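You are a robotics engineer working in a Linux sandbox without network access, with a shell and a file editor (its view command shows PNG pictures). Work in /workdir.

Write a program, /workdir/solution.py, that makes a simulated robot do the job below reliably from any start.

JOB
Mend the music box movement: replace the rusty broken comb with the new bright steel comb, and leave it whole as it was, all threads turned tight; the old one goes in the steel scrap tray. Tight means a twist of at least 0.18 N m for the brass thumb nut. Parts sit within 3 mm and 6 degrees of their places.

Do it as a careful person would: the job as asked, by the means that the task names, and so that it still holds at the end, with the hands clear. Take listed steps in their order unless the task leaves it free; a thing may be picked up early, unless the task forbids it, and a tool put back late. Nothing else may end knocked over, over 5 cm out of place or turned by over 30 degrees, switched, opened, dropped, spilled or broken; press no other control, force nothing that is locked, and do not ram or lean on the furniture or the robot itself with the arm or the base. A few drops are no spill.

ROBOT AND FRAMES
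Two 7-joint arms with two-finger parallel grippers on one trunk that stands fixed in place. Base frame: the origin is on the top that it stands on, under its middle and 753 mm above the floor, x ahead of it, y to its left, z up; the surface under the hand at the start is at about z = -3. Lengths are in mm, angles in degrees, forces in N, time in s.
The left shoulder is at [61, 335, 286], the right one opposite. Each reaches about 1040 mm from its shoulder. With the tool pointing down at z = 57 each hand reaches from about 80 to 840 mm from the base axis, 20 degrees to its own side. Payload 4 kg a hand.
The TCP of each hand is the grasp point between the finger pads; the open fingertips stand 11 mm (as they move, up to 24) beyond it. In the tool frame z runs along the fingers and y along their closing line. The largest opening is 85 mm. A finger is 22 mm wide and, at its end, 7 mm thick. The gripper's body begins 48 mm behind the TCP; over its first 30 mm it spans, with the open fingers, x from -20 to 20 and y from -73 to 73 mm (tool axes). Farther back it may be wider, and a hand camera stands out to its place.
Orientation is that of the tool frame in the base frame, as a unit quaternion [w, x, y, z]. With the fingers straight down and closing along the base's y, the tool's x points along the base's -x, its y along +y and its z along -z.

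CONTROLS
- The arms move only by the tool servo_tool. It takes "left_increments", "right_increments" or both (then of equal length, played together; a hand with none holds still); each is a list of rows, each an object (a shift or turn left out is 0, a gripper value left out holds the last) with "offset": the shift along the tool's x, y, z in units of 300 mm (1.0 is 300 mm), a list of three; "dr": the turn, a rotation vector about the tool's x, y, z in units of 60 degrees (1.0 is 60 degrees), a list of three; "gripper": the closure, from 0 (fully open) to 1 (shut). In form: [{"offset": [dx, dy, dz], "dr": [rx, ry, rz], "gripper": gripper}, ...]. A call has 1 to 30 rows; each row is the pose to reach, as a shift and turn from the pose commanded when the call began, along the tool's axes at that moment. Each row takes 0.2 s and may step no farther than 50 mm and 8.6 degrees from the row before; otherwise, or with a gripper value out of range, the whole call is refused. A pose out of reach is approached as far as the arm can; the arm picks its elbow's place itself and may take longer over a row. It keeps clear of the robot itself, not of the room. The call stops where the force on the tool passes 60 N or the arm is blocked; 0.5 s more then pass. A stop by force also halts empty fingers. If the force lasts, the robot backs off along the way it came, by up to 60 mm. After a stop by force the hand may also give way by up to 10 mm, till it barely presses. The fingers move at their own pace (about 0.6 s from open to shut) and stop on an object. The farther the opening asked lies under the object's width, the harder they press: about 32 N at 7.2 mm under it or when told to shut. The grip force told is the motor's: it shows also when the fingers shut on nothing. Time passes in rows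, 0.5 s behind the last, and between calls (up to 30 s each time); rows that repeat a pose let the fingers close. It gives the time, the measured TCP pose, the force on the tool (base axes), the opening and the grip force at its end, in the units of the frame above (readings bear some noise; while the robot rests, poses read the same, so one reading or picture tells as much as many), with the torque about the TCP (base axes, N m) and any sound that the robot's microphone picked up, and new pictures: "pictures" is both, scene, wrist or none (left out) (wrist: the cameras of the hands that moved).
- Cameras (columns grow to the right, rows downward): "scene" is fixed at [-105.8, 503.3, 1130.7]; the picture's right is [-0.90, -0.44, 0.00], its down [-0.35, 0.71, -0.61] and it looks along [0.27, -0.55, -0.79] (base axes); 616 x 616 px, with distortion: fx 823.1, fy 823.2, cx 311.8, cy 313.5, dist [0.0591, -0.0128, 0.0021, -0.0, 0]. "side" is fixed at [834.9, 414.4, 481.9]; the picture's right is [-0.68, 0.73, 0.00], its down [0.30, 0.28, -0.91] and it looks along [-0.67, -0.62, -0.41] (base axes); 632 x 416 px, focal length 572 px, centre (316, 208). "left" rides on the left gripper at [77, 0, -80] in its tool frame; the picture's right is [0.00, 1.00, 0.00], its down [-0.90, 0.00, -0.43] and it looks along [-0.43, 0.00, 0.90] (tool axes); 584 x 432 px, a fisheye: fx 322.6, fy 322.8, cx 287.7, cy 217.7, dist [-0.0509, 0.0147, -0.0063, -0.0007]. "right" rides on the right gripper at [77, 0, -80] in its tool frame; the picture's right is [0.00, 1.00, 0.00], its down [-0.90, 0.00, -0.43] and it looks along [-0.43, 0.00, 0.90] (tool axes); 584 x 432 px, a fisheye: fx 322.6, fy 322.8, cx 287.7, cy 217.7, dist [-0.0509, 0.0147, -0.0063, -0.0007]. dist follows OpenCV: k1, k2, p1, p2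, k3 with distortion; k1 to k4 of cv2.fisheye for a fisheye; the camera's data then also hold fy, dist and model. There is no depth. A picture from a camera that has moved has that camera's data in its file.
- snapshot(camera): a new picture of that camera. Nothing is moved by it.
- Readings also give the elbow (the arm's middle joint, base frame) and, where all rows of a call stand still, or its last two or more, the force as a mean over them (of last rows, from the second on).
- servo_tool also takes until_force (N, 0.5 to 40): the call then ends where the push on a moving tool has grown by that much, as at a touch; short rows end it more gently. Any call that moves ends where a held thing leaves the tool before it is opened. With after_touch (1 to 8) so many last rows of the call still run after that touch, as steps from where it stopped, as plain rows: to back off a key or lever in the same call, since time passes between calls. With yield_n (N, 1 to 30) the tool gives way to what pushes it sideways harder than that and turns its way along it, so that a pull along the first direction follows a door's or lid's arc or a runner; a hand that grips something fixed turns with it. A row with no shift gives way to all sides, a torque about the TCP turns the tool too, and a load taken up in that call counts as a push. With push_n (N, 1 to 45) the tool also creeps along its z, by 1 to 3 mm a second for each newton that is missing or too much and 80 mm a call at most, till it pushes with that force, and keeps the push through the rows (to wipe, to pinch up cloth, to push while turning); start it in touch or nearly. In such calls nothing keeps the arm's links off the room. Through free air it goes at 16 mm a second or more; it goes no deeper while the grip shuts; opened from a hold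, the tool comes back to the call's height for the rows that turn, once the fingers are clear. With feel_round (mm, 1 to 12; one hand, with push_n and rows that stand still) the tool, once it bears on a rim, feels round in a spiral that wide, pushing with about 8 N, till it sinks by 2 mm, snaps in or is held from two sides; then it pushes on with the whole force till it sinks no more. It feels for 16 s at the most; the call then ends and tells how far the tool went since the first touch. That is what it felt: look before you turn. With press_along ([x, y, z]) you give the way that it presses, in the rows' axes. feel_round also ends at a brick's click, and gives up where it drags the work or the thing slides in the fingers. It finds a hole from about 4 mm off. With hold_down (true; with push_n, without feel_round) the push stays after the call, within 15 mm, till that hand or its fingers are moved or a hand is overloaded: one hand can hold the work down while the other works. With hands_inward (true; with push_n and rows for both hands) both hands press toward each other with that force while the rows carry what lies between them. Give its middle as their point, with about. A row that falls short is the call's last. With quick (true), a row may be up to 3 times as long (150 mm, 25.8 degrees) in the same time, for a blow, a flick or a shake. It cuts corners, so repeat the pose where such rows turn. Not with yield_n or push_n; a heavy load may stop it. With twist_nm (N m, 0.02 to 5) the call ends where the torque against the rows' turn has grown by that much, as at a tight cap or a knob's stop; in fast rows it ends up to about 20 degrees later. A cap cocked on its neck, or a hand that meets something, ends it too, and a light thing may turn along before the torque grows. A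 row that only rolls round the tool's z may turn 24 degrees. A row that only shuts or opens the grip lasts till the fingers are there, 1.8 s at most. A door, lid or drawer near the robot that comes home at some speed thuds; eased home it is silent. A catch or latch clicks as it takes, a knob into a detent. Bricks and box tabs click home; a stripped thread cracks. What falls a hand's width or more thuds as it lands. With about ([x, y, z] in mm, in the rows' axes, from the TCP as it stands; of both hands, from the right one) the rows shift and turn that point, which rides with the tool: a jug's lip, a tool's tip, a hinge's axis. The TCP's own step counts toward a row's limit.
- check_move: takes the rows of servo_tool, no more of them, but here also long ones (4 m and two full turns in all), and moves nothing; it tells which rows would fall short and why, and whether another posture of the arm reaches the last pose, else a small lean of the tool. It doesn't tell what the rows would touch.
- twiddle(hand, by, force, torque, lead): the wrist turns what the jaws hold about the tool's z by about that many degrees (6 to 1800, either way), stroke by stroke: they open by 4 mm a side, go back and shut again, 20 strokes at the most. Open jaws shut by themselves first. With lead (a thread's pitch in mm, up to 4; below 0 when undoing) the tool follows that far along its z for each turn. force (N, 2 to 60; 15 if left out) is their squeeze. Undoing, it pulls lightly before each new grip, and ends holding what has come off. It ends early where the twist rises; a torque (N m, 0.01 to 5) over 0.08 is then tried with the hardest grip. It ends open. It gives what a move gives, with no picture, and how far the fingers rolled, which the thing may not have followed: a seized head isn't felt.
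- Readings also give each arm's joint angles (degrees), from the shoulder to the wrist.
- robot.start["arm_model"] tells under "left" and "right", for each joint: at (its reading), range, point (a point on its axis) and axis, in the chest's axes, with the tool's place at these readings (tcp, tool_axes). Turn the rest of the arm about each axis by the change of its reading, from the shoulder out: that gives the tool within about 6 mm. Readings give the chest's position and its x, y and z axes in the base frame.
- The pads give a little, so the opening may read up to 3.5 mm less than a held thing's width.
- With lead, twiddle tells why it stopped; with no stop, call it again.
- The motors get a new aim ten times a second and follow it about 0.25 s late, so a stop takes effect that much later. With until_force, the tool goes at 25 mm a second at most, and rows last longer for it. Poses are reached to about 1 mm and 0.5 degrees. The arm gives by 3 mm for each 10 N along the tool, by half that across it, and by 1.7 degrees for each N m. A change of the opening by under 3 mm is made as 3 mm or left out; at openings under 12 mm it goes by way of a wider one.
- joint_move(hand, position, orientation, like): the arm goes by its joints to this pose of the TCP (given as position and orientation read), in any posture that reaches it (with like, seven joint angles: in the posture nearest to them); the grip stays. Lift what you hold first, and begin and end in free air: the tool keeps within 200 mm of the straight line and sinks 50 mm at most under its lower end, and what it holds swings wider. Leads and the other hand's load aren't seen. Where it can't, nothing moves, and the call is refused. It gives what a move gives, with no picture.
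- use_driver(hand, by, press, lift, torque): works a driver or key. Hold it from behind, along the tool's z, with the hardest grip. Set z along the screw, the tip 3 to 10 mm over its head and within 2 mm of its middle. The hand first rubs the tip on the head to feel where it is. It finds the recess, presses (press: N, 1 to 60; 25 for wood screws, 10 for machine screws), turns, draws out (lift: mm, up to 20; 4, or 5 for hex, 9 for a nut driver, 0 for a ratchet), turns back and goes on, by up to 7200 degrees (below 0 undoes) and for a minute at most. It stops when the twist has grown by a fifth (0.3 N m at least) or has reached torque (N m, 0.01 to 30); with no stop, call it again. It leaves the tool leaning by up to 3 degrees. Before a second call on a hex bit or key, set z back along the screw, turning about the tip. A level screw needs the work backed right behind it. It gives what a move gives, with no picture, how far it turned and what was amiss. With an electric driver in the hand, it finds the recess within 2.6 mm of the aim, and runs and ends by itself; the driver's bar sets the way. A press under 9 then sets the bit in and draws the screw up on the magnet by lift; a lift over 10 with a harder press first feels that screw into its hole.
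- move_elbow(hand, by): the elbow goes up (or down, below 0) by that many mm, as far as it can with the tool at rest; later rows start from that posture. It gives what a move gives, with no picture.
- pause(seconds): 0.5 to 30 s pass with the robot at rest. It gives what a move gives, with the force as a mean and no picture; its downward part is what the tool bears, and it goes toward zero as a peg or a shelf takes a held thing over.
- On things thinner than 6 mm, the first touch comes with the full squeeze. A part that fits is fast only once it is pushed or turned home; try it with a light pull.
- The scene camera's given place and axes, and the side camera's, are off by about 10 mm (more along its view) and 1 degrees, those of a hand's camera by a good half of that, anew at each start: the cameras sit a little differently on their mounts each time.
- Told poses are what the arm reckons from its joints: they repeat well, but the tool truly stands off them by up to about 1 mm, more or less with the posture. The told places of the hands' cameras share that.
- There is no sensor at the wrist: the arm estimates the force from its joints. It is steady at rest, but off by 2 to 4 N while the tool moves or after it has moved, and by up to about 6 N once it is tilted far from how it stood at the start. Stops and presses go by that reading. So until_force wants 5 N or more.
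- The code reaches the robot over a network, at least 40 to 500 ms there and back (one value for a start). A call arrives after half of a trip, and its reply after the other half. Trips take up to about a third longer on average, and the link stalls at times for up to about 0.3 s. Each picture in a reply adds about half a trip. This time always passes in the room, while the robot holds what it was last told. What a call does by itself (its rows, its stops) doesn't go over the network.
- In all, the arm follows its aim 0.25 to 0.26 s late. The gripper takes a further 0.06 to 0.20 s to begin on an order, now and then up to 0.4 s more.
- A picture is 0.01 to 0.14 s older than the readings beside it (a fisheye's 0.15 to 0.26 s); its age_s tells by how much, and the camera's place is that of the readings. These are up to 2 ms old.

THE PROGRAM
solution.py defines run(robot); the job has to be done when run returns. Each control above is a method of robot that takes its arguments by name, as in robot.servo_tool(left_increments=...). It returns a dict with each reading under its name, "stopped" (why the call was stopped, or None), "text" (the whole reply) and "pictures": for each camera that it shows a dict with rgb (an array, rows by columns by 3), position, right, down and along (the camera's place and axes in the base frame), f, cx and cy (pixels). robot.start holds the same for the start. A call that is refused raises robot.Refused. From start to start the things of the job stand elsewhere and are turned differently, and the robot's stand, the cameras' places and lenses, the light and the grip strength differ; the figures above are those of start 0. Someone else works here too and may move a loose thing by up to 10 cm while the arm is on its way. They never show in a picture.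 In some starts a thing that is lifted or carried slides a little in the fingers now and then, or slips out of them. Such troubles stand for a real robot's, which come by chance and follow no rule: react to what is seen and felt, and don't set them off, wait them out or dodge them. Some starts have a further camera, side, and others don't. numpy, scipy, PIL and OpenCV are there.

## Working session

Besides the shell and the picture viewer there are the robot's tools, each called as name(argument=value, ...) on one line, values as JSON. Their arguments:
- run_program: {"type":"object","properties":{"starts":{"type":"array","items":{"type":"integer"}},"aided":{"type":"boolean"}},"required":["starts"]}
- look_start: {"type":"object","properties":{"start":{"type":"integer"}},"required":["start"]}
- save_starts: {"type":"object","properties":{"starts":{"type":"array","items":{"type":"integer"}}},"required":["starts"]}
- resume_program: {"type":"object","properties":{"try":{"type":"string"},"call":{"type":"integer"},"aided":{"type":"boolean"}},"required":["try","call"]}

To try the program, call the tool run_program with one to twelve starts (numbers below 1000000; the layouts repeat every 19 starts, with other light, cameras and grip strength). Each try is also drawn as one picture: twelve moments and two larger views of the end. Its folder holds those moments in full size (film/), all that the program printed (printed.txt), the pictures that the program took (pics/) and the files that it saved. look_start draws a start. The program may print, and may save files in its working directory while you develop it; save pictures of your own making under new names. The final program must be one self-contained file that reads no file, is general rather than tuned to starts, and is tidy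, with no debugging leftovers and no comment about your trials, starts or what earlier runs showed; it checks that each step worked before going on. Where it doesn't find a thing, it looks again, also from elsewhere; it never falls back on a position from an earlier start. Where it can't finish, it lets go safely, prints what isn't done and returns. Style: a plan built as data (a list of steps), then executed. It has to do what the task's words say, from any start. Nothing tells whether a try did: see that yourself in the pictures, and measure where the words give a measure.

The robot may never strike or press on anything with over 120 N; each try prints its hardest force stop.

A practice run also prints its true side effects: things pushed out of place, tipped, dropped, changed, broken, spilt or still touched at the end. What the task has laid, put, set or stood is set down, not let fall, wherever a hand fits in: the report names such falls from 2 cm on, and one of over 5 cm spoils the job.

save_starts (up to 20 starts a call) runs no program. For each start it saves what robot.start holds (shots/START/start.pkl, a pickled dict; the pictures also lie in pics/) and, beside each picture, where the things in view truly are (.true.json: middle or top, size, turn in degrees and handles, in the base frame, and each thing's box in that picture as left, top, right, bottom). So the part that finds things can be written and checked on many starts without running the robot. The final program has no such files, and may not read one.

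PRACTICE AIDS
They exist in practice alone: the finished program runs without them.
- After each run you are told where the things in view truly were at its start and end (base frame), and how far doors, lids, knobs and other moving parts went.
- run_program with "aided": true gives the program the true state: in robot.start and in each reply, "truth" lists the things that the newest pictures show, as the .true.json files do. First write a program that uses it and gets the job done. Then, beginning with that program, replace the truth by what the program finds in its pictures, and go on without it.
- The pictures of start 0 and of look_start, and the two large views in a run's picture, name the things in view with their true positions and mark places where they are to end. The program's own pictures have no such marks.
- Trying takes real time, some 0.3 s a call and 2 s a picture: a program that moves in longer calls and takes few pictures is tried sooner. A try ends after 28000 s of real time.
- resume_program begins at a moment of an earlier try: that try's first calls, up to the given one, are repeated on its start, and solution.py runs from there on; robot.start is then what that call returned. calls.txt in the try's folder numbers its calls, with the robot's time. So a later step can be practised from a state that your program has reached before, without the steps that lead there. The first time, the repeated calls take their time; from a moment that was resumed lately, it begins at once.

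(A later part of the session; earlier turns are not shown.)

View /workdir/runs/023_start309/film.png

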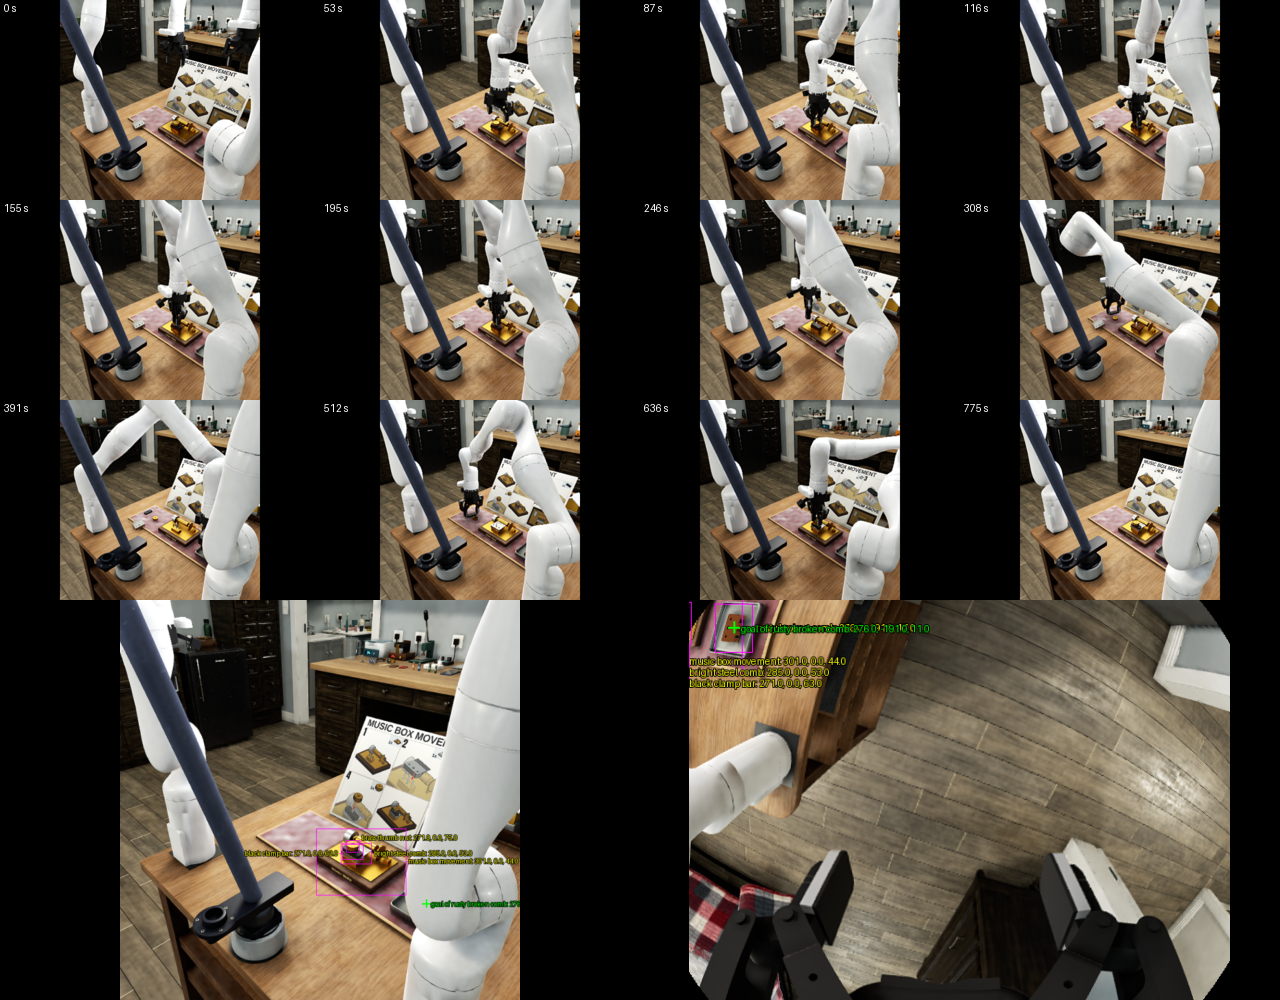

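```bash
cd /workdir && cat build.py && wc -l src/*.py && cat src/f_job.py
```

```text
import glob,sys
s=''.join(open(f).read() for f in sorted(glob.glob('/workdir/src/*.py')))
for f in sys.argv[1:]: s+=open(f).read()
open('/workdir/solution.py','w').write(s); compile(s,'solution.py','exec'); print(len(s.split('\n')),'lines')
  163 src/a_geo.py
  152 src/b_shapes.py
  308 src/c_see.py
  137 src/d_arm.py
  230 src/e_bench.py
  526 src/f_job.py
 1516 total


# ---------------------------------------------------------------- handling

PLAY = 12       # how much wider than a part the fingers open
NUT_GRIP = 29   # height of the TCP over the nut's underside while the nut is turned
STROKE = 175
TIGHT = 0.35    # twist (N m) to which the nut is turned


class Handler(Bench):
    """Takes parts, carries them and puts them down."""

    def free_spots(self, part):
        """Free places on the board and their drawbacks, the best first."""
        spots = []
        for x, y in product(range(-70, 71, 20), range(-240, 241, 20)):
            spot = self.board.pose @ pose((x, y, 0))
            room = self.room(raised(spot, 5)[:3, 3], part, self.board)
            if room > 35 and apart(spot, pose(self.arm.shoulder)) > 300:
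                spots.append((spot, 0.1 * apart(spot, self.movement.pose) + max(60 - room, 0)))
        return sorted(spots, key=itemgetter(1))

    def ways_to_lie(self, part, spots, tilts):
        """Poses of the part on the spots, tipped about a grip's closing line, and their drawbacks."""
        return [(part.resting(spot, about_z(yaw) @ about_y(tilt) @ about_z(-turn)), drawback + 2.5 * abs(tilt))
                for (spot, drawback), yaw, tilt in product(spots, range(0, 360, 30), tilts)
                for turn, _, _ in part.grips[:None if tilt else 1]]

    def hand_free(self, tool, width, part):
        """Whether the hand, shut to the width or opened round the part, is clear of everything else."""
        return all(self.room(placed(tool, hand_skin(round(opening))), part) > 0.7
                   for opening in (width, width + PLAY + 2))

    def easiest(self, part, goals, most_tilt):
        """The best hold, width and goal for which the hand is free both to take and to put."""
        arm, held = self.arm, part is self.arm.load
        holds, widths, drawbacks = (arm.hold[None], [arm.width], 0) if held else part.grasps()
        takes = part.pose @ inv(holds)
        free_to_take = lru_cache(maxsize=None)(lambda k: held or self.hand_free(takes[k], widths[k], part))
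        drawbacks = drawbacks + arm.strain(takes)
        usable = np.flatnonzero(np.isfinite(drawbacks))
        tools, choices = inv(holds[usable]), []
        for n, (goal, drawback) in enumerate(goals):
            puts = goal @ tools
            costs = drawback + drawbacks[usable] + arm.strain(puts)
            good = np.isfinite(costs) & (tilt_of(puts @ DOWN) < most_tilt)
            choices += [(cost, k, n) for cost, k in zip(costs[good], usable[good])]
        choices = ((k, goals[n][0], goals[n][0] @ inv(holds[k])) for _, k, n in sorted(choices) if free_to_take(k))
        choices = (choice for choice in islice(choices, 3000) if self.hand_free(choice[2], widths[choice[0]], part))
        for k, goal, put in islice(choices, 40):
            if arm.reaches([takes[k], raised(put, 60), put]):
                return holds[k], widths[k], goal
        return None

    def choose(self, part, goals, most_tilt):
        """Like easiest; failing that, a way to put the part down so that it lies better, with either arm."""
        other = self.left if self.arm is self.right else self.right
        for arm in (self.arm,) if self.arm.load else (self.arm, other):
            self.use(arm)
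            choice, spots = self.easiest(part, goals, most_tilt), self.free_spots(part)[:12:2]
            if arm.load:
                spots += [(raised(spot, 8), drawback + 100) for spot, drawback in spots]
            for tilts in ((0, -15, 15, -28, 28), (-90, 90, -105, 105), (180,)):
                choice = choice or self.easiest(part, self.ways_to_lie(part, spots, tilts), 90)
            if choice:
                return choice
        return None

    def ways_out(self, part):
        """Short level shifts that are open to the part, first those after which most grips are free."""
        holds, widths, drawbacks = part.grasps()
        takes = part.pose @ inv(holds)
        plain = np.argsort(drawbacks + 2 * tilt_of(takes @ DOWN))[:60]
        outline = placed(raised(part.pose, 2), part.points)
        ways = [pose(way) for way in disc(22, (0, 0)).corners
                if self.room(np.vstack([outline + share * way for share in (0.3, 0.6, 1)]), part) > -1]
        return sorted(ways, key=lambda way: -sum(self.hand_free(way @ takes[k], widths[k], part) for k in plain))

    def drag_clear(self, part):
        """Slides a part that the fingers cannot get round into the open, under their shut tips."""
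        self.use_arm_for(part.pose)
        arm, top = self.arm, placed(part.pose, part.points)[:, 2].max()
        spots = placed(part.pose, [(0, y, part.height / 2) for y in np.unique(part.holes[:, 0, 1])])
        tools = [tool_at((x, y, top), yaw, pitch) @ pose((0, 0, -tip_reach(0)))
                 for (x, y, _), yaw, pitch in product(spots, range(0, 360, 20), range(-30, 31, 15))]
        tools = sorted(tools, key=lambda tool: arm.strain(tool) + apart(tool, part.pose))
        free = ((tool, way) for way, tool in product(self.ways_out(part), tools) if np.isfinite(arm.strain(tool))
                and all(self.room(placed(T, hand_skin(0)), part) > 1 for T in (raised(tool, 15), tool, way @ tool)))
        for tool, way in islice(free, 20):
            if arm.reaches([tool, way @ tool]):
                self.travel(raised(tool, 15), 0)
                if arm.touch(raised(tool, -8)):
                    arm.glide([raised(arm.aim, -3), way @ raised(arm.aim, -3)], step=3, until_force=25)
                return
        raise Setback(f"the hands find no way to take the {part.name}")

    def keep_in_sight(self, part):
        """Sees that the part is still where the hand is going, and corrects its pose."""
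        view = self.arm.look()
        if self.on_stud(part):
            self.track(self.movement, [view])
            return
        score, found = best_of(fits_from(part, [part.pose], [view], self.things(part), NUDGE))
        if score < 0.35:
            part.lost = True
            raise Setback(f"the {part.name} is not where it was")
        part.pose = found

    def take(self, part, hold, width):
        arm, on_stud = self.arm, self.on_stud(part)
        self.travel(part.pose @ inv(hold) @ pose((0, 0, -30)), width + PLAY)
        self.keep_in_sight(part)
        arm.settle(part.pose @ inv(hold) @ pose((0, 0, -18)))
        self.keep_in_sight(part)
        target = part.pose @ inv(hold)
        arm.touch(target, step=3)
        short = (inv(arm.pose) @ target)[:3, 3]
        if norm(short) < 4:
            arm.grip(0)
        if abs(arm.opening - width) > 4:
            arm.grip(width + PLAY)
            part.lost = True
            arm.balked.append(target)
            raise Setback(f"the fingers missed the {part.name}")
        arm.load, arm.hold, arm.width = part, pose(short * (1, 0, 1)) @ hold, width
        if on_stud:
            self.draw_off()

    def comes_along(self, height, views):
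        """Whether the movement looks lifted by its stud rather than standing on the board."""
        def borne_out(rise, tilt):
            seeming = copy(self.movement)
            seeming.pose = raised(seeming.pose, rise) @ about_y(tilt)
            fit(seeming, views, [self.arm.load], FLAT, (5, 3, 2))
            return likeness(seeming, seeming.pose, views, [self.arm.load])

        standing = borne_out(0, 0)
        return standing < 0.68 and any(borne_out(height, share * height) > standing for share in (0, 0.3, 0.6))

    def draw_off(self):
        """Lifts the load off the stud and sees that the movement does not come along."""
        arm, part, start = self.arm, self.arm.load, self.arm.aim
        for height in (10, max(self.floor + STUD_TOP + 8 - part.pose[2, 3], 12)):
            arm.move(raised(start, height), step=3)
            if self.comes_along(height, [arm.look()]):
                arm.touch(start)
                self.release()
                raise Setback(f"the {part.name} does not come off the stud")

    def carry(self, goal):
        """Brings the load over the goal, keeping it low over whatever lies on the way."""
        arm = self.arm
        way = [self.lowest(tool, 10) for tool in (arm.aim, *arm.path([goal @ inv(arm.hold)], 12, 8))]
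        heights = maximum_filter1d([tool[2, 3] for tool in way], 3)
        arm.move(*(raised(tool, z - tool[2, 3]) for tool, z in zip(way, heights)), step=15)

    def check_hold(self, view):
        """Measures how the load sits in the fingers; it can only slide and swing between the pads."""
        arm, part, before = self.arm, self.arm.load, self.arm.hold
        slid = [arm.pose @ pose((x, 0, z)) @ swung(before, (0, pitch, 0))
                for x, z, pitch in product(range(-8, 9), range(-6, 9, 2), range(-24, 25, 6))]
        score, found = best_of(fits_from(part, slid, [view], []))
        if score > 0.55:
            seen = inv(arm.pose) @ found
            shift, pitch = (seen - before)[:3, 3] * (1, 0, 1), turn_of(seen @ inv(before))[1]
            arm.hold = pose(shift) @ swung(before, (0, pitch * (abs(pitch) > 2), 0))
            part.pose = arm.pose @ arm.hold
            if norm(shift) > 4 or abs(pitch) > 6:
                raise Setback(f"the {part.name} has slid in the fingers")

    def release(self):
        self.arm.load = None
        self.arm.grip(self.arm.width + PLAY)

    def put_down(self):
        """Gets rid of the load: on a free spot if there is a way, or else on whatever is under it."""
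        choice = self.choose(self.arm.load, [], 90)
        if choice:
            self.carry(choice[2])
        self.arm.touch(raised(self.arm.aim, self.floor - self.arm.aim[2, 3]))
        self.release()

    def set_down(self, goal):
        arm = self.arm
        if apart(goal, self.tray.pose) < 40:
            self.track(self.tray, [arm.look()])
        if not arm.touch(raised(goal @ inv(arm.hold), -25)):
            raise Setback(f"nothing bears the {arm.load.name}")
        self.release()

    def slip_on(self, goal):
        """Lowers the load over the stud till it rests at the height of the goal."""
        arm, part, local = self.arm, self.arm.load, inv(self.movement.pose) @ goal
        view = arm.look()
        self.check_hold(view)
        self.track(self.movement, [view])
        goal = self.movement.pose @ local
        arm.settle(raised(goal, self.floor + STUD_TOP + 4 - goal[2, 3]) @ inv(arm.hold))
        stalls = 0
        while stalls < 3:
            height = part.pose[2, 3]
            arm.touch(raised(arm.aim, goal[2, 3] - 6 - height), step=2)
            if part.pose[2, 3] < goal[2, 3] + 3:
                self.release()
                return
            stalls += part.pose[2, 3] > height - 1.5
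            if part.pose[2, 3] > height - 1.5 and stalls < 3:
                arm.servo([arm.aim] * 3, push_n=6, feel_round=3, press_along=(-arm.aim[2, :3]).tolist())
        self.draw_off()
        self.put_down()
        raise Setback(f"the {part.name} does not go over the stud")

    def transfer(self, part, hold, width, goal):
        if part is not self.arm.load:
            self.take(part, hold, width)
        self.carry(goal)
        if apart(goal, self.movement.pose) < 20:
            self.slip_on(goal)
        else:
            self.set_down(goal)

    def shift(self, part, arrived, goals, most_tilt=90):
        """Moves the part, by way of free spots if need be, till it is seen to have arrived."""
        for moves in range(5):
            if part is not self.arm.load:
                if moves or part.lost or not self.on_stud(part):
                    self.locate(part)
                if arrived():
                    return
            choice = self.choose(part, goals(), most_tilt)
            if choice:
                self.transfer(part, *choice)
            elif self.arm.load:
                self.put_down()
            else:
                self.drag_clear(part)
        raise Setback(f"the {part.name} does not come to lie where it should")

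    def turned_up(self):
        """By how many degrees the nut is off its seat."""
        nut = self.parts["nut"]
        return 360 * (nut.pose[2, 3] - self.floor - nut.seat) / THREAD_LEAD

    def reach_round_nut(self):
        """Brings the open fingers down on both sides of the nut on the stud."""
        nut = self.parts["nut"]
        self.use(self.right)
        self.travel(self.arm.above(raised(nut.pose, 60)), NUT_WIDTH + PLAY)
        self.keep_in_sight(nut)
        if self.arm.touch(self.arm.above(raised(nut.pose, NUT_GRIP)), step=3):
            raise Setback("the fingers do not get round the nut")

    def stroke(self, turn, angle, press=0):
        """Grips the nut and turns it, clockwise above 0; with press (mm) it grips hard and bears down.

        Gives what the turn gives, and how far the movement turned along.
        """
        arm, nut, yaw = self.arm, self.parts["nut"], yaw_of(self.movement.pose)
        wound = wrap(yaw_of(arm.aim @ DOWN) - arm.easy_yaw(arm.aim))
        if abs(wound - angle) > 90:
            arm.roll(wound - np.copysign(STROKE / 2, angle))
        arm.grip(0 if press else NUT_WIDTH - 3)
        if abs(arm.opening - NUT_WIDTH) > 2.5:
            raise Setback("the fingers missed the nut")
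        if press:
            arm.move(raised(arm.aim, -press))
        start = arm.pose
        outcome = turn(angle)
        rolled = wrap(yaw_of(inv(start) @ arm.pose), angle)
        arm.grip(NUT_WIDTH + PLAY)
        if press:
            arm.move(raised(arm.aim, press))
        self.keep_in_sight(nut)
        dragged = wrap(yaw - yaw_of(self.movement.pose))
        nut.pose = raised(nut.pose, THREAD_LEAD * (dragged - rolled) / 360)
        return outcome, np.sign(angle) * dragged

    def spin(self, angle):
        """A quick turn that ends where the nut resists."""
        return self.arm.roll(angle, THREAD_LEAD, step=12, twist_nm=0.4)

    def ease(self, angle):
        return self.arm.roll(angle, THREAD_LEAD, step=3)

    def wring(self, angle):
        """Turns on by small steps and tells whether the nut has come tight.

        That shows in the wrist's torque, or in the nut's corners forcing the hard grip apart.
        """
        arm, twists, narrowest = self.arm, [], self.arm.opening
        for _ in range(angle // 7):
            self.ease(7)
            twists.append(arm.twist)
            narrowest = min(narrowest, arm.opening)
            if sum(twists[-3:]) / 3 > TIGHT or arm.opening > narrowest + 0.8:
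                return True
        return False

    def spin_nut_to(self, turned_up):
        """Spins the nut till it is so many degrees off its seat, or will go no farther."""
        stops = 0
        while stops < 3 and abs(self.turned_up() - turned_up) > 15:
            to_go = self.turned_up() - turned_up
            angle = to_go / np.ceil(abs(to_go) / STROKE)
            rolled, dragged = self.stroke(self.spin, angle)
            stops = 3 if dragged > 6 else (stops + 1) * (rolled / angle < 0.5)


# ---------------------------------------------------------------- the job

class Job(Handler):
    """The steps of the plan. Each may be begun again after a setback."""

    def clear_the_view(self):
        for arm in (self.left, self.right):
            x, y, z = arm.aim[:3, 3]
            arm.move(tool_at((x, y, max(z, 330)), 0), tool_at((330, 0.8 * y, 340), 0))
        self.left.unwind(self.left.way_out()[1])
        self.left.unwind(self.left.way_out()[2])
        self.right.unwind(tool_at((270, -90, 300), 0))

    def survey(self):
        """Finds the movement, feels the height of its nut, and finds the board and the tray."""
        arm, movement, nut = self.arm, self.movement, self.parts["nut"]
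        views = [self.overview()]
        for thing in (self.board, movement):
            self.find_large(thing, views[0], 0, UPRIGHT)
        self.calibrate(views, UPRIGHT)
        on_nut = movement.pose @ tool_at((0, 0, nut.seat + nut.height + tip_reach(0)), 180)
        arm.grip(0)
        arm.move(raised(on_nut, 9))
        if not arm.touch(raised(on_nut, -9), step=1) or arm.pose[2, 3] > on_nut[2, 3] + 6:
            raise Setback("the nut is not felt where it was seen")
        movement.pose = raised(movement.pose, arm.pose[2, 3] - on_nut[2, 3])
        self.rise()
        fit(movement, views, [], FLAT, (10, 6, 3, 2), arm.mount)
        whole = copy(movement)
        whole.edges = np.vstack([movement.edges, disc(13.5, (0, nut.seat + nut.height)).rim(True, 1)])
        fit(whole, views, [], FLAT, (3, 2), arm.mount)
        self.home = movement.pose = whole.pose
        for thing in (self.board, self.tray):
            self.find_large(thing, views[0], self.floor)
        for part in self.parts.values():
            part.pose = raised(movement.pose, part.seat)
        spare = self.parts["new comb"]
        spare.lost = True
        self.fixtures = make_fixtures(self.board)
        score, found = self.recognise(spare, views)
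        spare.pose = found if score > 0.4 else self.board.pose @ pose((-50, 180, 0))

    def find(self, name):
        self.locate(self.parts[name])

    def loosen_nut(self):
        """Breaks the nut free, bearing down the harder the more the movement turns along."""
        self.reach_round_nut()
        for press in (1.5, 3, 4.5):
            dragged = self.stroke(self.ease, -25, press)[1]
            if dragged < 6:
                dragged += self.stroke(self.ease, -35, press)[1]
            if dragged < 6:
                return
            self.stroke(self.ease, dragged)
        raise Setback("the movement turns along with the nut")

    def unscrew_nut(self):
        """Turns the nut up to the end of its thread and lifts it off."""
        arm, nut = self.right, self.parts["nut"]
        if nut.lost or nut is arm.load:
            return
        self.reach_round_nut()
        self.spin_nut_to(360 * THREAD_TURNS + 100)
        nut.pose = raised(self.movement.pose, nut.seat + THREAD_LENGTH)
        arm.grip(0)
        arm.load, arm.hold, arm.width = nut, inv(arm.pose) @ nut.pose, NUT_WIDTH
        self.draw_off()

    def lay_aside(self, name):
        part = self.parts[name]
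        self.shift(part, lambda: placed(part.pose, part.points)[:, 2].min() < self.floor + 8,
                   lambda: self.ways_to_lie(part, self.free_spots(part)[:4], (0,)))

    def scrap(self, name):
        part = self.parts[name]

        def in_tray():
            points = placed(inv(self.tray.pose) @ part.pose, part.points)
            return (abs(points).max(0) < (50, 55, 22)).all()

        def goals():
            if part is not self.arm.load:
                self.use_arm_for(part.pose, self.tray.pose)
                self.travel(self.arm.above(raised(self.tray.pose, CLEAR)))
                self.track(self.tray, [self.arm.look()])
            return self.ways_to_lie(part, [(raised(self.tray.pose, 4), 0)], (0, 180))

        self.shift(part, in_tray, goals)

    def put_on(self, name):
        part = self.parts[name]
        rest = part.seat + THREAD_LENGTH * part.round

        def goals():
            return [(raised(self.movement.pose, rest) @ twin, 0) for twin in part.twins[:None if part.round else 1]]

        def in_place():
            goal = min(raised(self.movement.pose, rest) @ part.twins, key=lambda goal: askew(goal, part.pose))
            off = tilt_of(part.pose) / 2 if part.round else askew(goal, part.pose)
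            if self.on_stud(part) and part.pose[2, 3] < goal[2, 3] + 3 and off < 6:
                part.pose = goal
            return part.pose is goal

        self.shift(part, in_place, goals, most_tilt=10)

    def run_nut_down(self):
        self.reach_round_nut()
        self.spin_nut_to(30)

    def tighten_nut(self):
        """Turns on till the nut is tight, bearing down the harder the more the movement turns along."""
        self.reach_round_nut()
        dragged = 0
        for _ in range(20):
            tight, slid = self.stroke(self.wring, 63, 1.5 + np.clip(dragged, 0, 9) / 3)
            dragged += slid
            if tight:
                return
            if dragged > 15:
                self.straighten()
                break
        raise Setback("the nut does not get tight")

    def see_seated(self, name):
        part = self.parts[name]
        self.locate(part)
        if not self.on_stud(part) or part.pose[2, 3] > self.floor + part.seat + 3:
            raise Setback(f"the {name} is not on its seat")

    def straighten(self):
        """Slides the movement back by its clamp bar if the work has dragged it off its place."""
        arm, movement, bar = self.right, self.movement, self.parts["bar"]
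        width = bar.grips[0][1]
        on_bar = tool_at((0, 0, bar.seat + 2 + tip_reach(width)), 180)
        self.use(arm)
        for _ in range(3):
            self.travel(movement.pose @ raised(on_bar, 45), width + PLAY)
            self.track(movement, [arm.look()])
            if apart(movement.pose, self.home) < 15 and abs(yaw_of(inv(self.home) @ movement.pose)) < 10:
                return
            arm.touch(movement.pose @ on_bar, step=3)
            arm.grip(0)
            arm.glide([self.home @ on_bar], step=3, until_force=20)
            arm.grip(width + PLAY)
        raise Setback("the movement does not go back to its place")

    def withdraw(self):
        """Puts down what is still held, and takes the hand away."""
        if self.arm.load:
            self.put_down()
        if self.movement.pose is not None:
            self.park()

    def recover(self):
        """Gets the hand out of the work, and finds the large things anew if they have shifted."""
        if not self.fixtures:
            return
        arm, before = self.arm, self.movement.pose
        if not arm.load:
            arm.grip(arm.opening + 6)
        self.rise()
        if arm.balked and not arm.load:
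            arm.glide([arm.way_out()[0]])
            self.unwind()
        if self.adrift:
            view = self.overview()
            with self.stack_following():
                self.find_large(self.movement, view, self.floor)
            self.find_large(self.tray, view, self.floor)
            self.adrift = False
            if apart(before, self.movement.pose) > 25:
                self.home = self.movement.pose

    def carry_out(self, action, *arguments):
        """Does a step, beginning again after setbacks, and tells whether it worked."""
        for attempt in range(10):
            self.variant = attempt % 3
            try:
                if attempt:
                    self.recover()
                action(self, *arguments)
                return True
            except (Setback, self.arm.robot.Refused) as setback:
                print(f"Setback: {setback}")
        return False


PLAN = [
    ("clear the view", Job.clear_the_view),
    ("find the movement and the tray", Job.survey),
    ("find the new comb", Job.find, "new comb"),
    ("loosen the thumb nut", Job.loosen_nut),
    ("unscrew the thumb nut", Job.unscrew_nut),
    ("lay the thumb nut aside", Job.lay_aside, "nut"),
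    ("lay the clamp bar aside", Job.lay_aside, "bar"),
    ("put the old comb in the scrap tray", Job.scrap, "old comb"),
    ("fit the new comb", Job.put_on, "new comb"),
    ("fit the clamp bar", Job.put_on, "bar"),
    ("put the thumb nut on", Job.put_on, "nut"),
    ("run the thumb nut down", Job.run_nut_down),
    ("tighten the thumb nut", Job.tighten_nut),
    ("leave the movement in its place", Job.straighten),
    ("see that the thumb nut is down", Job.see_seated, "nut"),
    ("see that the old comb is still in the tray", Job.scrap, "old comb"),
]


def run(robot):
    job = Job(robot)
    for index, (_, *step) in enumerate(PLAN):
        if not job.carry_out(*step):
            print("Not done:", "; ".join(task for task, *_ in PLAN[index:]))
            break
    else:
        print("The comb is replaced and the nut is tight.")
    job.carry_out(Job.withdraw)
```

```bash
cd /workdir && cat src/d_arm.py src/e_bench.py
```

```text
# ---------------------------------------------------------------- arms

WIDE_OPEN = 85


class Arm:
    """An arm with its gripper and camera, moved by poses in the base frame."""

    def __init__(self, robot, side):
        self.robot, self.side = robot, side
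        self.sign = 1 if side == "left" else -1
        self.shoulder = np.array((61, 335 * self.sign, 286))
        self.mount = Mount()
        self.load = None        # the part in the fingers
        self.hold = None        # its pose in the tool frame
        self.width = None       # the opening at which it was gripped
        self.balked = []        # poses that it failed to get to
        self.idle_twists = []   # what the torque has read with nothing gripped
        self.read(robot.start)
        self.aim = self.pose

    def read(self, reply):
        turn = Rotation.from_quat(np.roll(reply[f"{self.side}_orientation"], -1))
        self.pose = pose(reply[f"{self.side}_position"], turn.as_rotvec(degrees=True))
        self.opening = reply[f"{self.side}_gripper_width"]
        torque = reply[f"{self.side}_ft_torque"][2]
        if reply[f"{self.side}_grip_force"] < 5:
            self.idle_twists.append(torque)
        self.twist = torque - np.median(self.idle_twists[-15:])

    def look(self):
        picture = self.robot.snapshot(camera=self.side)["pictures"][self.side]
        return View(picture, self.mount, Thing("hand", hand_solids(self.opening), at=self.pose))

    def easy_yaw(self, tools):
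        """The yaw from which the wrist can roll equally far both ways at these places."""
        return bearing(self.shoulder - tools[..., :3, 3]) - 20 * self.sign

    def above(self, target, turn=0):
        """The tool pointing down at the place of a pose, turned from its easiest yaw."""
        return tool_at(target[:3, 3], self.easy_yaw(target) + turn)

    def strain(self, tools):
        """How awkward these tool poses are; infinite where the arm should not go."""
        roll = abs(wrap(yaw_of(tools @ DOWN) - self.easy_yaw(tools)))
        tilt = tilt_of(tools @ DOWN)
        wrist = tools[..., :3, 3] - 315 * tools[..., :3, 2]
        cramped = norm(wrist - self.shoulder, axis=-1) < 285
        balks = sum((apart(tools, T) < 40) & (askew(tools, T) < 12) for T in self.balked)
        barred = cramped | (roll > 140) | (tilt > 62) | (balks > 1)
        return np.where(barred, np.inf, tilt + (roll / 35) ** 2 + 100 * balks)

    def way_out(self):
        """Poses that lead from over the bench to where the hand waits, out of the other's way."""
        stops = ((280, 100, 250, 90), (340, 420, 350, 90), (210, 620, 350, 160))
        return [tool_at((x, y * self.sign, z), yaw * self.sign) for x, y, z, yaw in stops]

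    def path(self, targets, step, turn):
        """Poses from the present aim through the targets that never wind the wrist up."""
        poses = []
        for ends in zip([self.aim, *targets], targets):
            middle = self.easy_yaw(ends[0])
            a, b = (np.r_[T[:3, 3], lean_of(T @ DOWN), wrap(yaw_of(T @ DOWN), wrap(self.easy_yaw(T), middle))]
                    for T in ends)
            shift, lean, roll = (norm(change) for change in np.split(b - a, (3, 6)))
            count = int(max(shift / step, (lean + roll) / turn)) + 2
            poses += [pose(v[:3], v[3:6]) @ about_z(v[6]) @ DOWN for v in np.linspace(a, b, count)[1:]]
        return poses

    def rows(self, poses, opening=None):
        grip = {} if opening is None else {"gripper": float(1 - min(opening, WIDE_OPEN) / WIDE_OPEN)}
        rows = [{"offset": (step[:3, 3] / 300).tolist(), "dr": (turn_of(step) / 60).tolist(), **grip}
                for step in inv(self.aim) @ poses]
        return {f"{self.side}_increments": rows}

    def reaches(self, targets):
        poses = self.path(targets, 400, 45)[:30]
        return "every row is in reach" in self.robot.check_move(**self.rows(poses))["text"]

    def servo(self, poses, opening=None, **limits):
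        """Plays the poses in one call and tells whether the tool got to the last."""
        reply = self.robot.servo_tool(**self.rows(poses, opening), **limits)
        self.read(reply)
        miss, way = (norm((poses[-1] - T)[:3, 3]) for T in (self.pose, self.aim))
        arrived = not reply["stopped"] and miss < 6 + 0.02 * way and askew(poses[-1], self.pose) < 4
        as_asked = arrived and "push_n" not in limits and "out of reach" not in reply["text"]
        self.aim = poses[-1] if as_asked else self.pose
        if self.load:
            part = self.load
            part.pose = self.pose @ self.hold
            if self.opening < self.width - 8 or "left the tool" in str(reply["stopped"]):
                self.load, part.lost = None, True
                raise Setback(f"the {part.name} slipped out of the fingers")
        return arrived

    def glide(self, targets, opening=None, step=40, **limits):
        """Goes through the targets and tells whether nothing stopped the tool."""
        poses = self.path(targets, step, 8)
        return all(self.servo(poses[k:k + 20], opening, **limits) for k in range(0, len(poses), 20))

    def move(self, *targets, opening=None, step=40):
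        if not self.glide(targets, opening, step):
            self.balked.append(targets[-1])
            raise Setback(f"the {self.side} arm did not get through")

    def touch(self, target, step=1.5):
        """Goes gently toward the target and tells whether it met something."""
        return not self.glide([target], step=step, until_force=6)

    def settle(self, target):
        """Goes to the target and takes out what the tool stays off it."""
        for share in (0.8, 0.5, 0.3, 0):
            self.move(target, step=10)
            if apart(self.pose, target) < 0.4:
                return
            self.aim = pose(share * (self.pose - target)[:3, 3]) @ target

    def roll(self, angle, lead=0, step=20, **limits):
        """Screws the tool clockwise by less than half a turn, and tells how far it got."""
        start, angles = self.pose, np.linspace(0, angle, int(abs(angle) / step) + 2)[1:]
        self.servo([self.aim @ pose((0, 0, lead * a / 360), (0, 0, a)) for a in angles], **limits)
        return wrap(yaw_of(inv(start) @ self.pose), angle)

    def grip(self, opening):
        self.servo([self.aim], opening)

    def unwind(self, target):
        """Goes to the target by the joints, into a posture with the elbow up and the wrist free."""
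        swing = -self.sign * bearing(target[:3, 3] - self.shoulder)
        roll = -self.sign * wrap(yaw_of(target @ DOWN) - self.easy_yaw(target))
        like = np.array((swing - 15 - 0.2 * roll, 25, -25 - 0.28 * roll, 110, 15, 50, 0.82 * roll))
        turn = np.roll(Rotation.from_matrix(target[:3, :3]).as_quat(), 1)
        self.read(self.robot.joint_move(hand=self.side, position=target[:3, 3].tolist(),
                                        orientation=turn.tolist(), like=like.tolist()))
        self.aim = self.pose


# ---------------------------------------------------------------- the bench

CLEAR = 125                      # height of the TCP over the board at which the hand passes over everything
LEDGES = (-8, 0, 4, 20, 23, 51)  # heights of the table, the board, the tray, the base, the plate and the comb


class Bench:
    """What is known of the things on the bench, and the ways to find it out."""

    def __init__(self, robot):
        self.left, self.right = Arm(robot, "left"), Arm(robot, "right")
        self.arm = self.right       # the one that is over the bench
        self.movement, self.board, self.tray = make_movement(), make_board(), make_tray()
        self.parts = {part.name: part for part in make_parts()}
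        self.fixtures = []
        self.home = None            # where the movement stood at first
        self.adrift = False         # whether the movement or the tray has to be found anew
        self.variant = 0            # 0 to 2: after a setback things are looked at from other places

    @property
    def floor(self):
        return self.movement.pose[2, 3]

    def things(self, *but):
        parts = [part for part in self.parts.values() if not part.lost]
        return [thing for thing in (self.movement, self.board, self.tray, *parts, *self.fixtures)
                if thing.pose is not None and thing not in but]

    def room(self, points, *but):
        return min(thing.gap(points) for thing in self.things(*but))

    def on_stud(self, part):
        return (part is not self.arm.load and part.pose is not None and tilt_of(part.pose) < 20
                and apart(part.pose, self.movement.pose) < 4 and part.pose[2, 3] < self.floor + STUD_TOP)

    def lowest(self, tool, margin):
        """The tool let down from above till the hand or its load is within margin of something."""
        arm = self.arm
        points = hand_skin(round(arm.opening) if arm.load else WIDE_OPEN)
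        if arm.load:
            points = np.vstack([points, placed(arm.hold, arm.load.points)])
        tool = raised(tool, self.floor + CLEAR - tool[2, 3])
        for _ in range(10):
            tool = raised(tool, -max(self.room(placed(tool, points), arm.load) - margin, 0))
        return tool

    def over(self, tool):
        return raised(tool, max(self.floor + CLEAR - tool[2, 3], 0))

    def rise(self):
        """Draws the hand back along its fingers and up over everything, or else up and upright."""
        arm, back = self.arm, self.arm.aim @ pose((0, 0, -15))
        if arm.aim[2, 3] < self.floor + CLEAR - 3 and not arm.glide([back, self.over(back)], step=20):
            upright = tool_at(arm.aim[:3, 3] + (0, 10 * arm.sign, 0), yaw_of(arm.aim @ DOWN))
            arm.move(self.over(upright), step=20)

    def travel(self, target, opening=WIDE_OPEN):
        self.rise()
        self.arm.move(self.over(target), target, opening=opening)

    def park(self):
        *stops, waiting = self.arm.way_out()
        self.rise()
        if apart(self.arm.aim, waiting) > 50:
            self.arm.move(*stops)
        self.arm.unwind(waiting)

    def unwind(self):
        self.arm.unwind(self.movement.pose @ tool_at((30, 0, 220), 90 * self.arm.sign))

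    def use(self, arm):
        """Brings this arm over the bench in place of the other."""
        if arm is not self.arm:
            self.park()
            self.arm = arm
            arm.move(*arm.way_out()[1::-1], opening=WIDE_OPEN)
            self.unwind()
        if not arm.mount.known:
            self.calibrate([], FLAT)

    def use_arm_for(self, *places):
        """Changes arms if only the other one can point down on all these places."""
        def slack(arm):
            return min(300, *(apart(place, pose(arm.shoulder)) for place in places))

        self.use(max((self.arm, self.right, self.left), key=slack))

    def overview(self):
        x, y, z = ((270, 90, 290), (260, 10, 300), (250, -50, 280))[self.variant]
        self.arm.move(tool_at((x, y * self.arm.sign, z), 0, 12))
        return self.arm.look()

    def find_large(self, thing, view, floor, give=FLAT):
        """Finds the board, the movement or the tray in an overview."""
        others = [] if thing is self.movement or self.movement.pose is None else [self.movement]
        before = thing.pose
        sweep(thing, view, floor, self.board if thing is self.movement else None)
        fit(thing, [view], others, give, (6, 3, 2))
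        if likeness(thing, thing.pose, [view], others) < 0.45:
            thing.pose = before
            raise Setback(f"the {thing.name} is not to be seen")

    def calibrate(self, views, give):
        """Looks at the movement from three sides, and fits the camera's mount along with it."""
        arm, movement = self.arm, self.movement
        for place, yaw, pitch in (((30, 0, 125), 0, 25), ((0, 0, 120), 90, 0), ((0, 0, 120), 180, 0)):
            tool = movement.pose @ tool_at(place, yaw * arm.sign, pitch)
            arm.move(raised(tool, 15 * self.variant), opening=WIDE_OPEN)
            views.append(arm.look())
        ties = []
        for view in views:
            seeming = copy(movement)
            sweep(seeming, view, self.floor, self.board, yaw_of(movement.pose) + np.array((-3.5, 4)))
            fit(seeming, [view], [], UPRIGHT, (8, 4, 2))
            ties += view.match(seeming, [], 3)
        seeming = copy(movement)
        fit(seeming, views, [], give, (30, 10, 6, 3, 2), arm.mount, ties)
        arm.mount.known = likeness(seeming, seeming.pose, views, []) > 0.68
        if not arm.mount.known:
            arm.mount.pose = np.eye(4)
            raise Setback("the pictures of the movement do not agree")
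        with self.stack_following():
            movement.pose = seeming.pose

    @contextmanager
    def stack_following(self):
        """Keeps the parts on the stud with the movement while its pose is corrected."""
        stack = [(part, inv(self.movement.pose) @ part.pose) for part in self.parts.values() if self.on_stud(part)]
        yield
        for part, local in stack:
            part.pose = self.movement.pose @ local

    def track(self, thing, views):
        """Follows the movement or the tray, which may have slid or turned."""
        others, fits = self.things(thing), []
        for afresh in (False, True):
            seeming = copy(thing)
            if afresh:
                sweep(seeming, views[-1], self.floor)
            fit(seeming, views, others, FLAT, (8, 4, 2))
            fits.append((likeness(seeming, seeming.pose, views, others), seeming.pose))
            if fits[-1][0] > 0.68:
                break
        score, found = best_of(fits)
        self.adrift = score < 0.5 or apart(found, thing.pose) > 20
        if self.adrift:
            raise Setback(f"the {thing.name} is not where it was")
        with self.stack_following():
            thing.pose = found

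    def recognise(self, part, views, guesses=()):
        """How sure these pictures are of the part, less so where it might lie another way, and its pose."""
        others = self.things(part)
        holes = [hole for hole in find_holes(views, self.floor)
                 if self.room(hole, part, self.movement, self.board, self.tray) > 2]
        fits = fits_from(part, [*guesses, *poses_on_holes(part, np.reshape(holes, (-1, 3)))], views, others)
        if best_of(fits)[0] < 0.55 and len(views) > 2:
            on_edge = fits_from(part, poses_on_edge(part, views, self.floor + np.array(LEDGES)), views, others)
            fits += [(score, T) for score, T in on_edge if score > 0.6 and likeness(part, T, views) > 0.45]
        score, found = best_of(fits)
        if not fits:
            return score, found
        if min(tilt_of(found), 180 - tilt_of(found)) < (30 if part.round else 7):
            lean = lean_of(found)
            level = swung(found, unit(lean) * 180 * round(norm(lean) / 180) - lean)
            level = pose((found - level)[:3, 2] * part.height * (tilt_of(found) < 90)) @ level
            flat_score, flat = best_of(fits_from(part, [level], views, others, UPRIGHT))
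            if flat is not None and flat_score > score - 0.05:
                found = flat
        rival = best_of([(other, T) for other, T in fits if not part.alike(T, found)])[0]
        return min(score, 0.46 + 3 * (score - rival)), part.plainest(found)

    def stud_poses(self, part):
        """The poses that the part may have after falling back over the stud."""
        yaws = (0,) if part.round else range(-90, 90, 6)
        return [self.movement.pose @ pose((0, 0, z), (0, 0, yaw))
                for z in range(part.seat, STUD_TOP, 2) for yaw in yaws]

    def vantages(self, place):
        """Poses to look down from on a place, over it, or beside it where the room is tight."""
        turns = np.array((30, -30, -80, -125, 80, 125)) * (1, -0.8, 0.6)[self.variant]

        def free(stand):
            tools = [self.arm.above(stand, turn) for turn in turns]
            return [tool for tool in tools if self.room(placed(self.over(tool), hand_skin(WIDE_OPEN))) > 20]

        best = []
        for away in (0, 25, 50, 75):
            stands = [pose(way) @ place for way in disc(away + 0.1, (0, 0), sides=8).corners]
            best = max(best, *map(free, stands), key=len)
            if len(best) > 3:
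                break
        height = max([self.floor + 60, *(self.lowest(tool, 25)[2, 3] for tool in best)])
        return [raised(tool, height - tool[2, 3]) for tool in best]

    def look_for(self, part, place):
        """Looks down on a place from more and more sides till the part shows clearly."""
        self.use_arm_for(place)
        arm, views, vantages = self.arm, [], self.vantages(place)
        for tool, enough in zip(vantages, np.linspace(0.68, 0.45, len(vantages))):
            with suppress(Setback):
                (arm.move if views and apart(arm.aim, tool) < 5 else self.travel)(tool)
            views.append(arm.look())
            if len(views) < 2:
                continue
            guesses = [] if part.lost else [part.pose]
            if apart(place, self.movement.pose) < 40:
                self.track(self.movement, views)
                guesses += self.stud_poses(part)
            score, found = self.recognise(part, views, guesses)
            if score > enough:
                return found
        return None

    def locate(self, part):
        """Finds the part where it was last seen, or else anywhere on the bench."""
        rounds = [self.board.pose @ pose((x, y, 0)) for x, y in
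                  ((-70, 0), (-50, 140), (-40, 250), (40, 140), (40, -140), (-50, -140), (-40, -250))]
        for place in [part.pose, *sorted(rounds, key=lambda place: apart(place, part.pose))]:
            found = self.look_for(part, place)
            if found is not None and apart(found, place) > 35:
                part.pose, part.lost = found, False
                found = self.look_for(part, found)
            part.lost = found is None
            if not part.lost:
                part.pose = found
                return
        raise Setback(f"the {part.name} is not to be seen")
```

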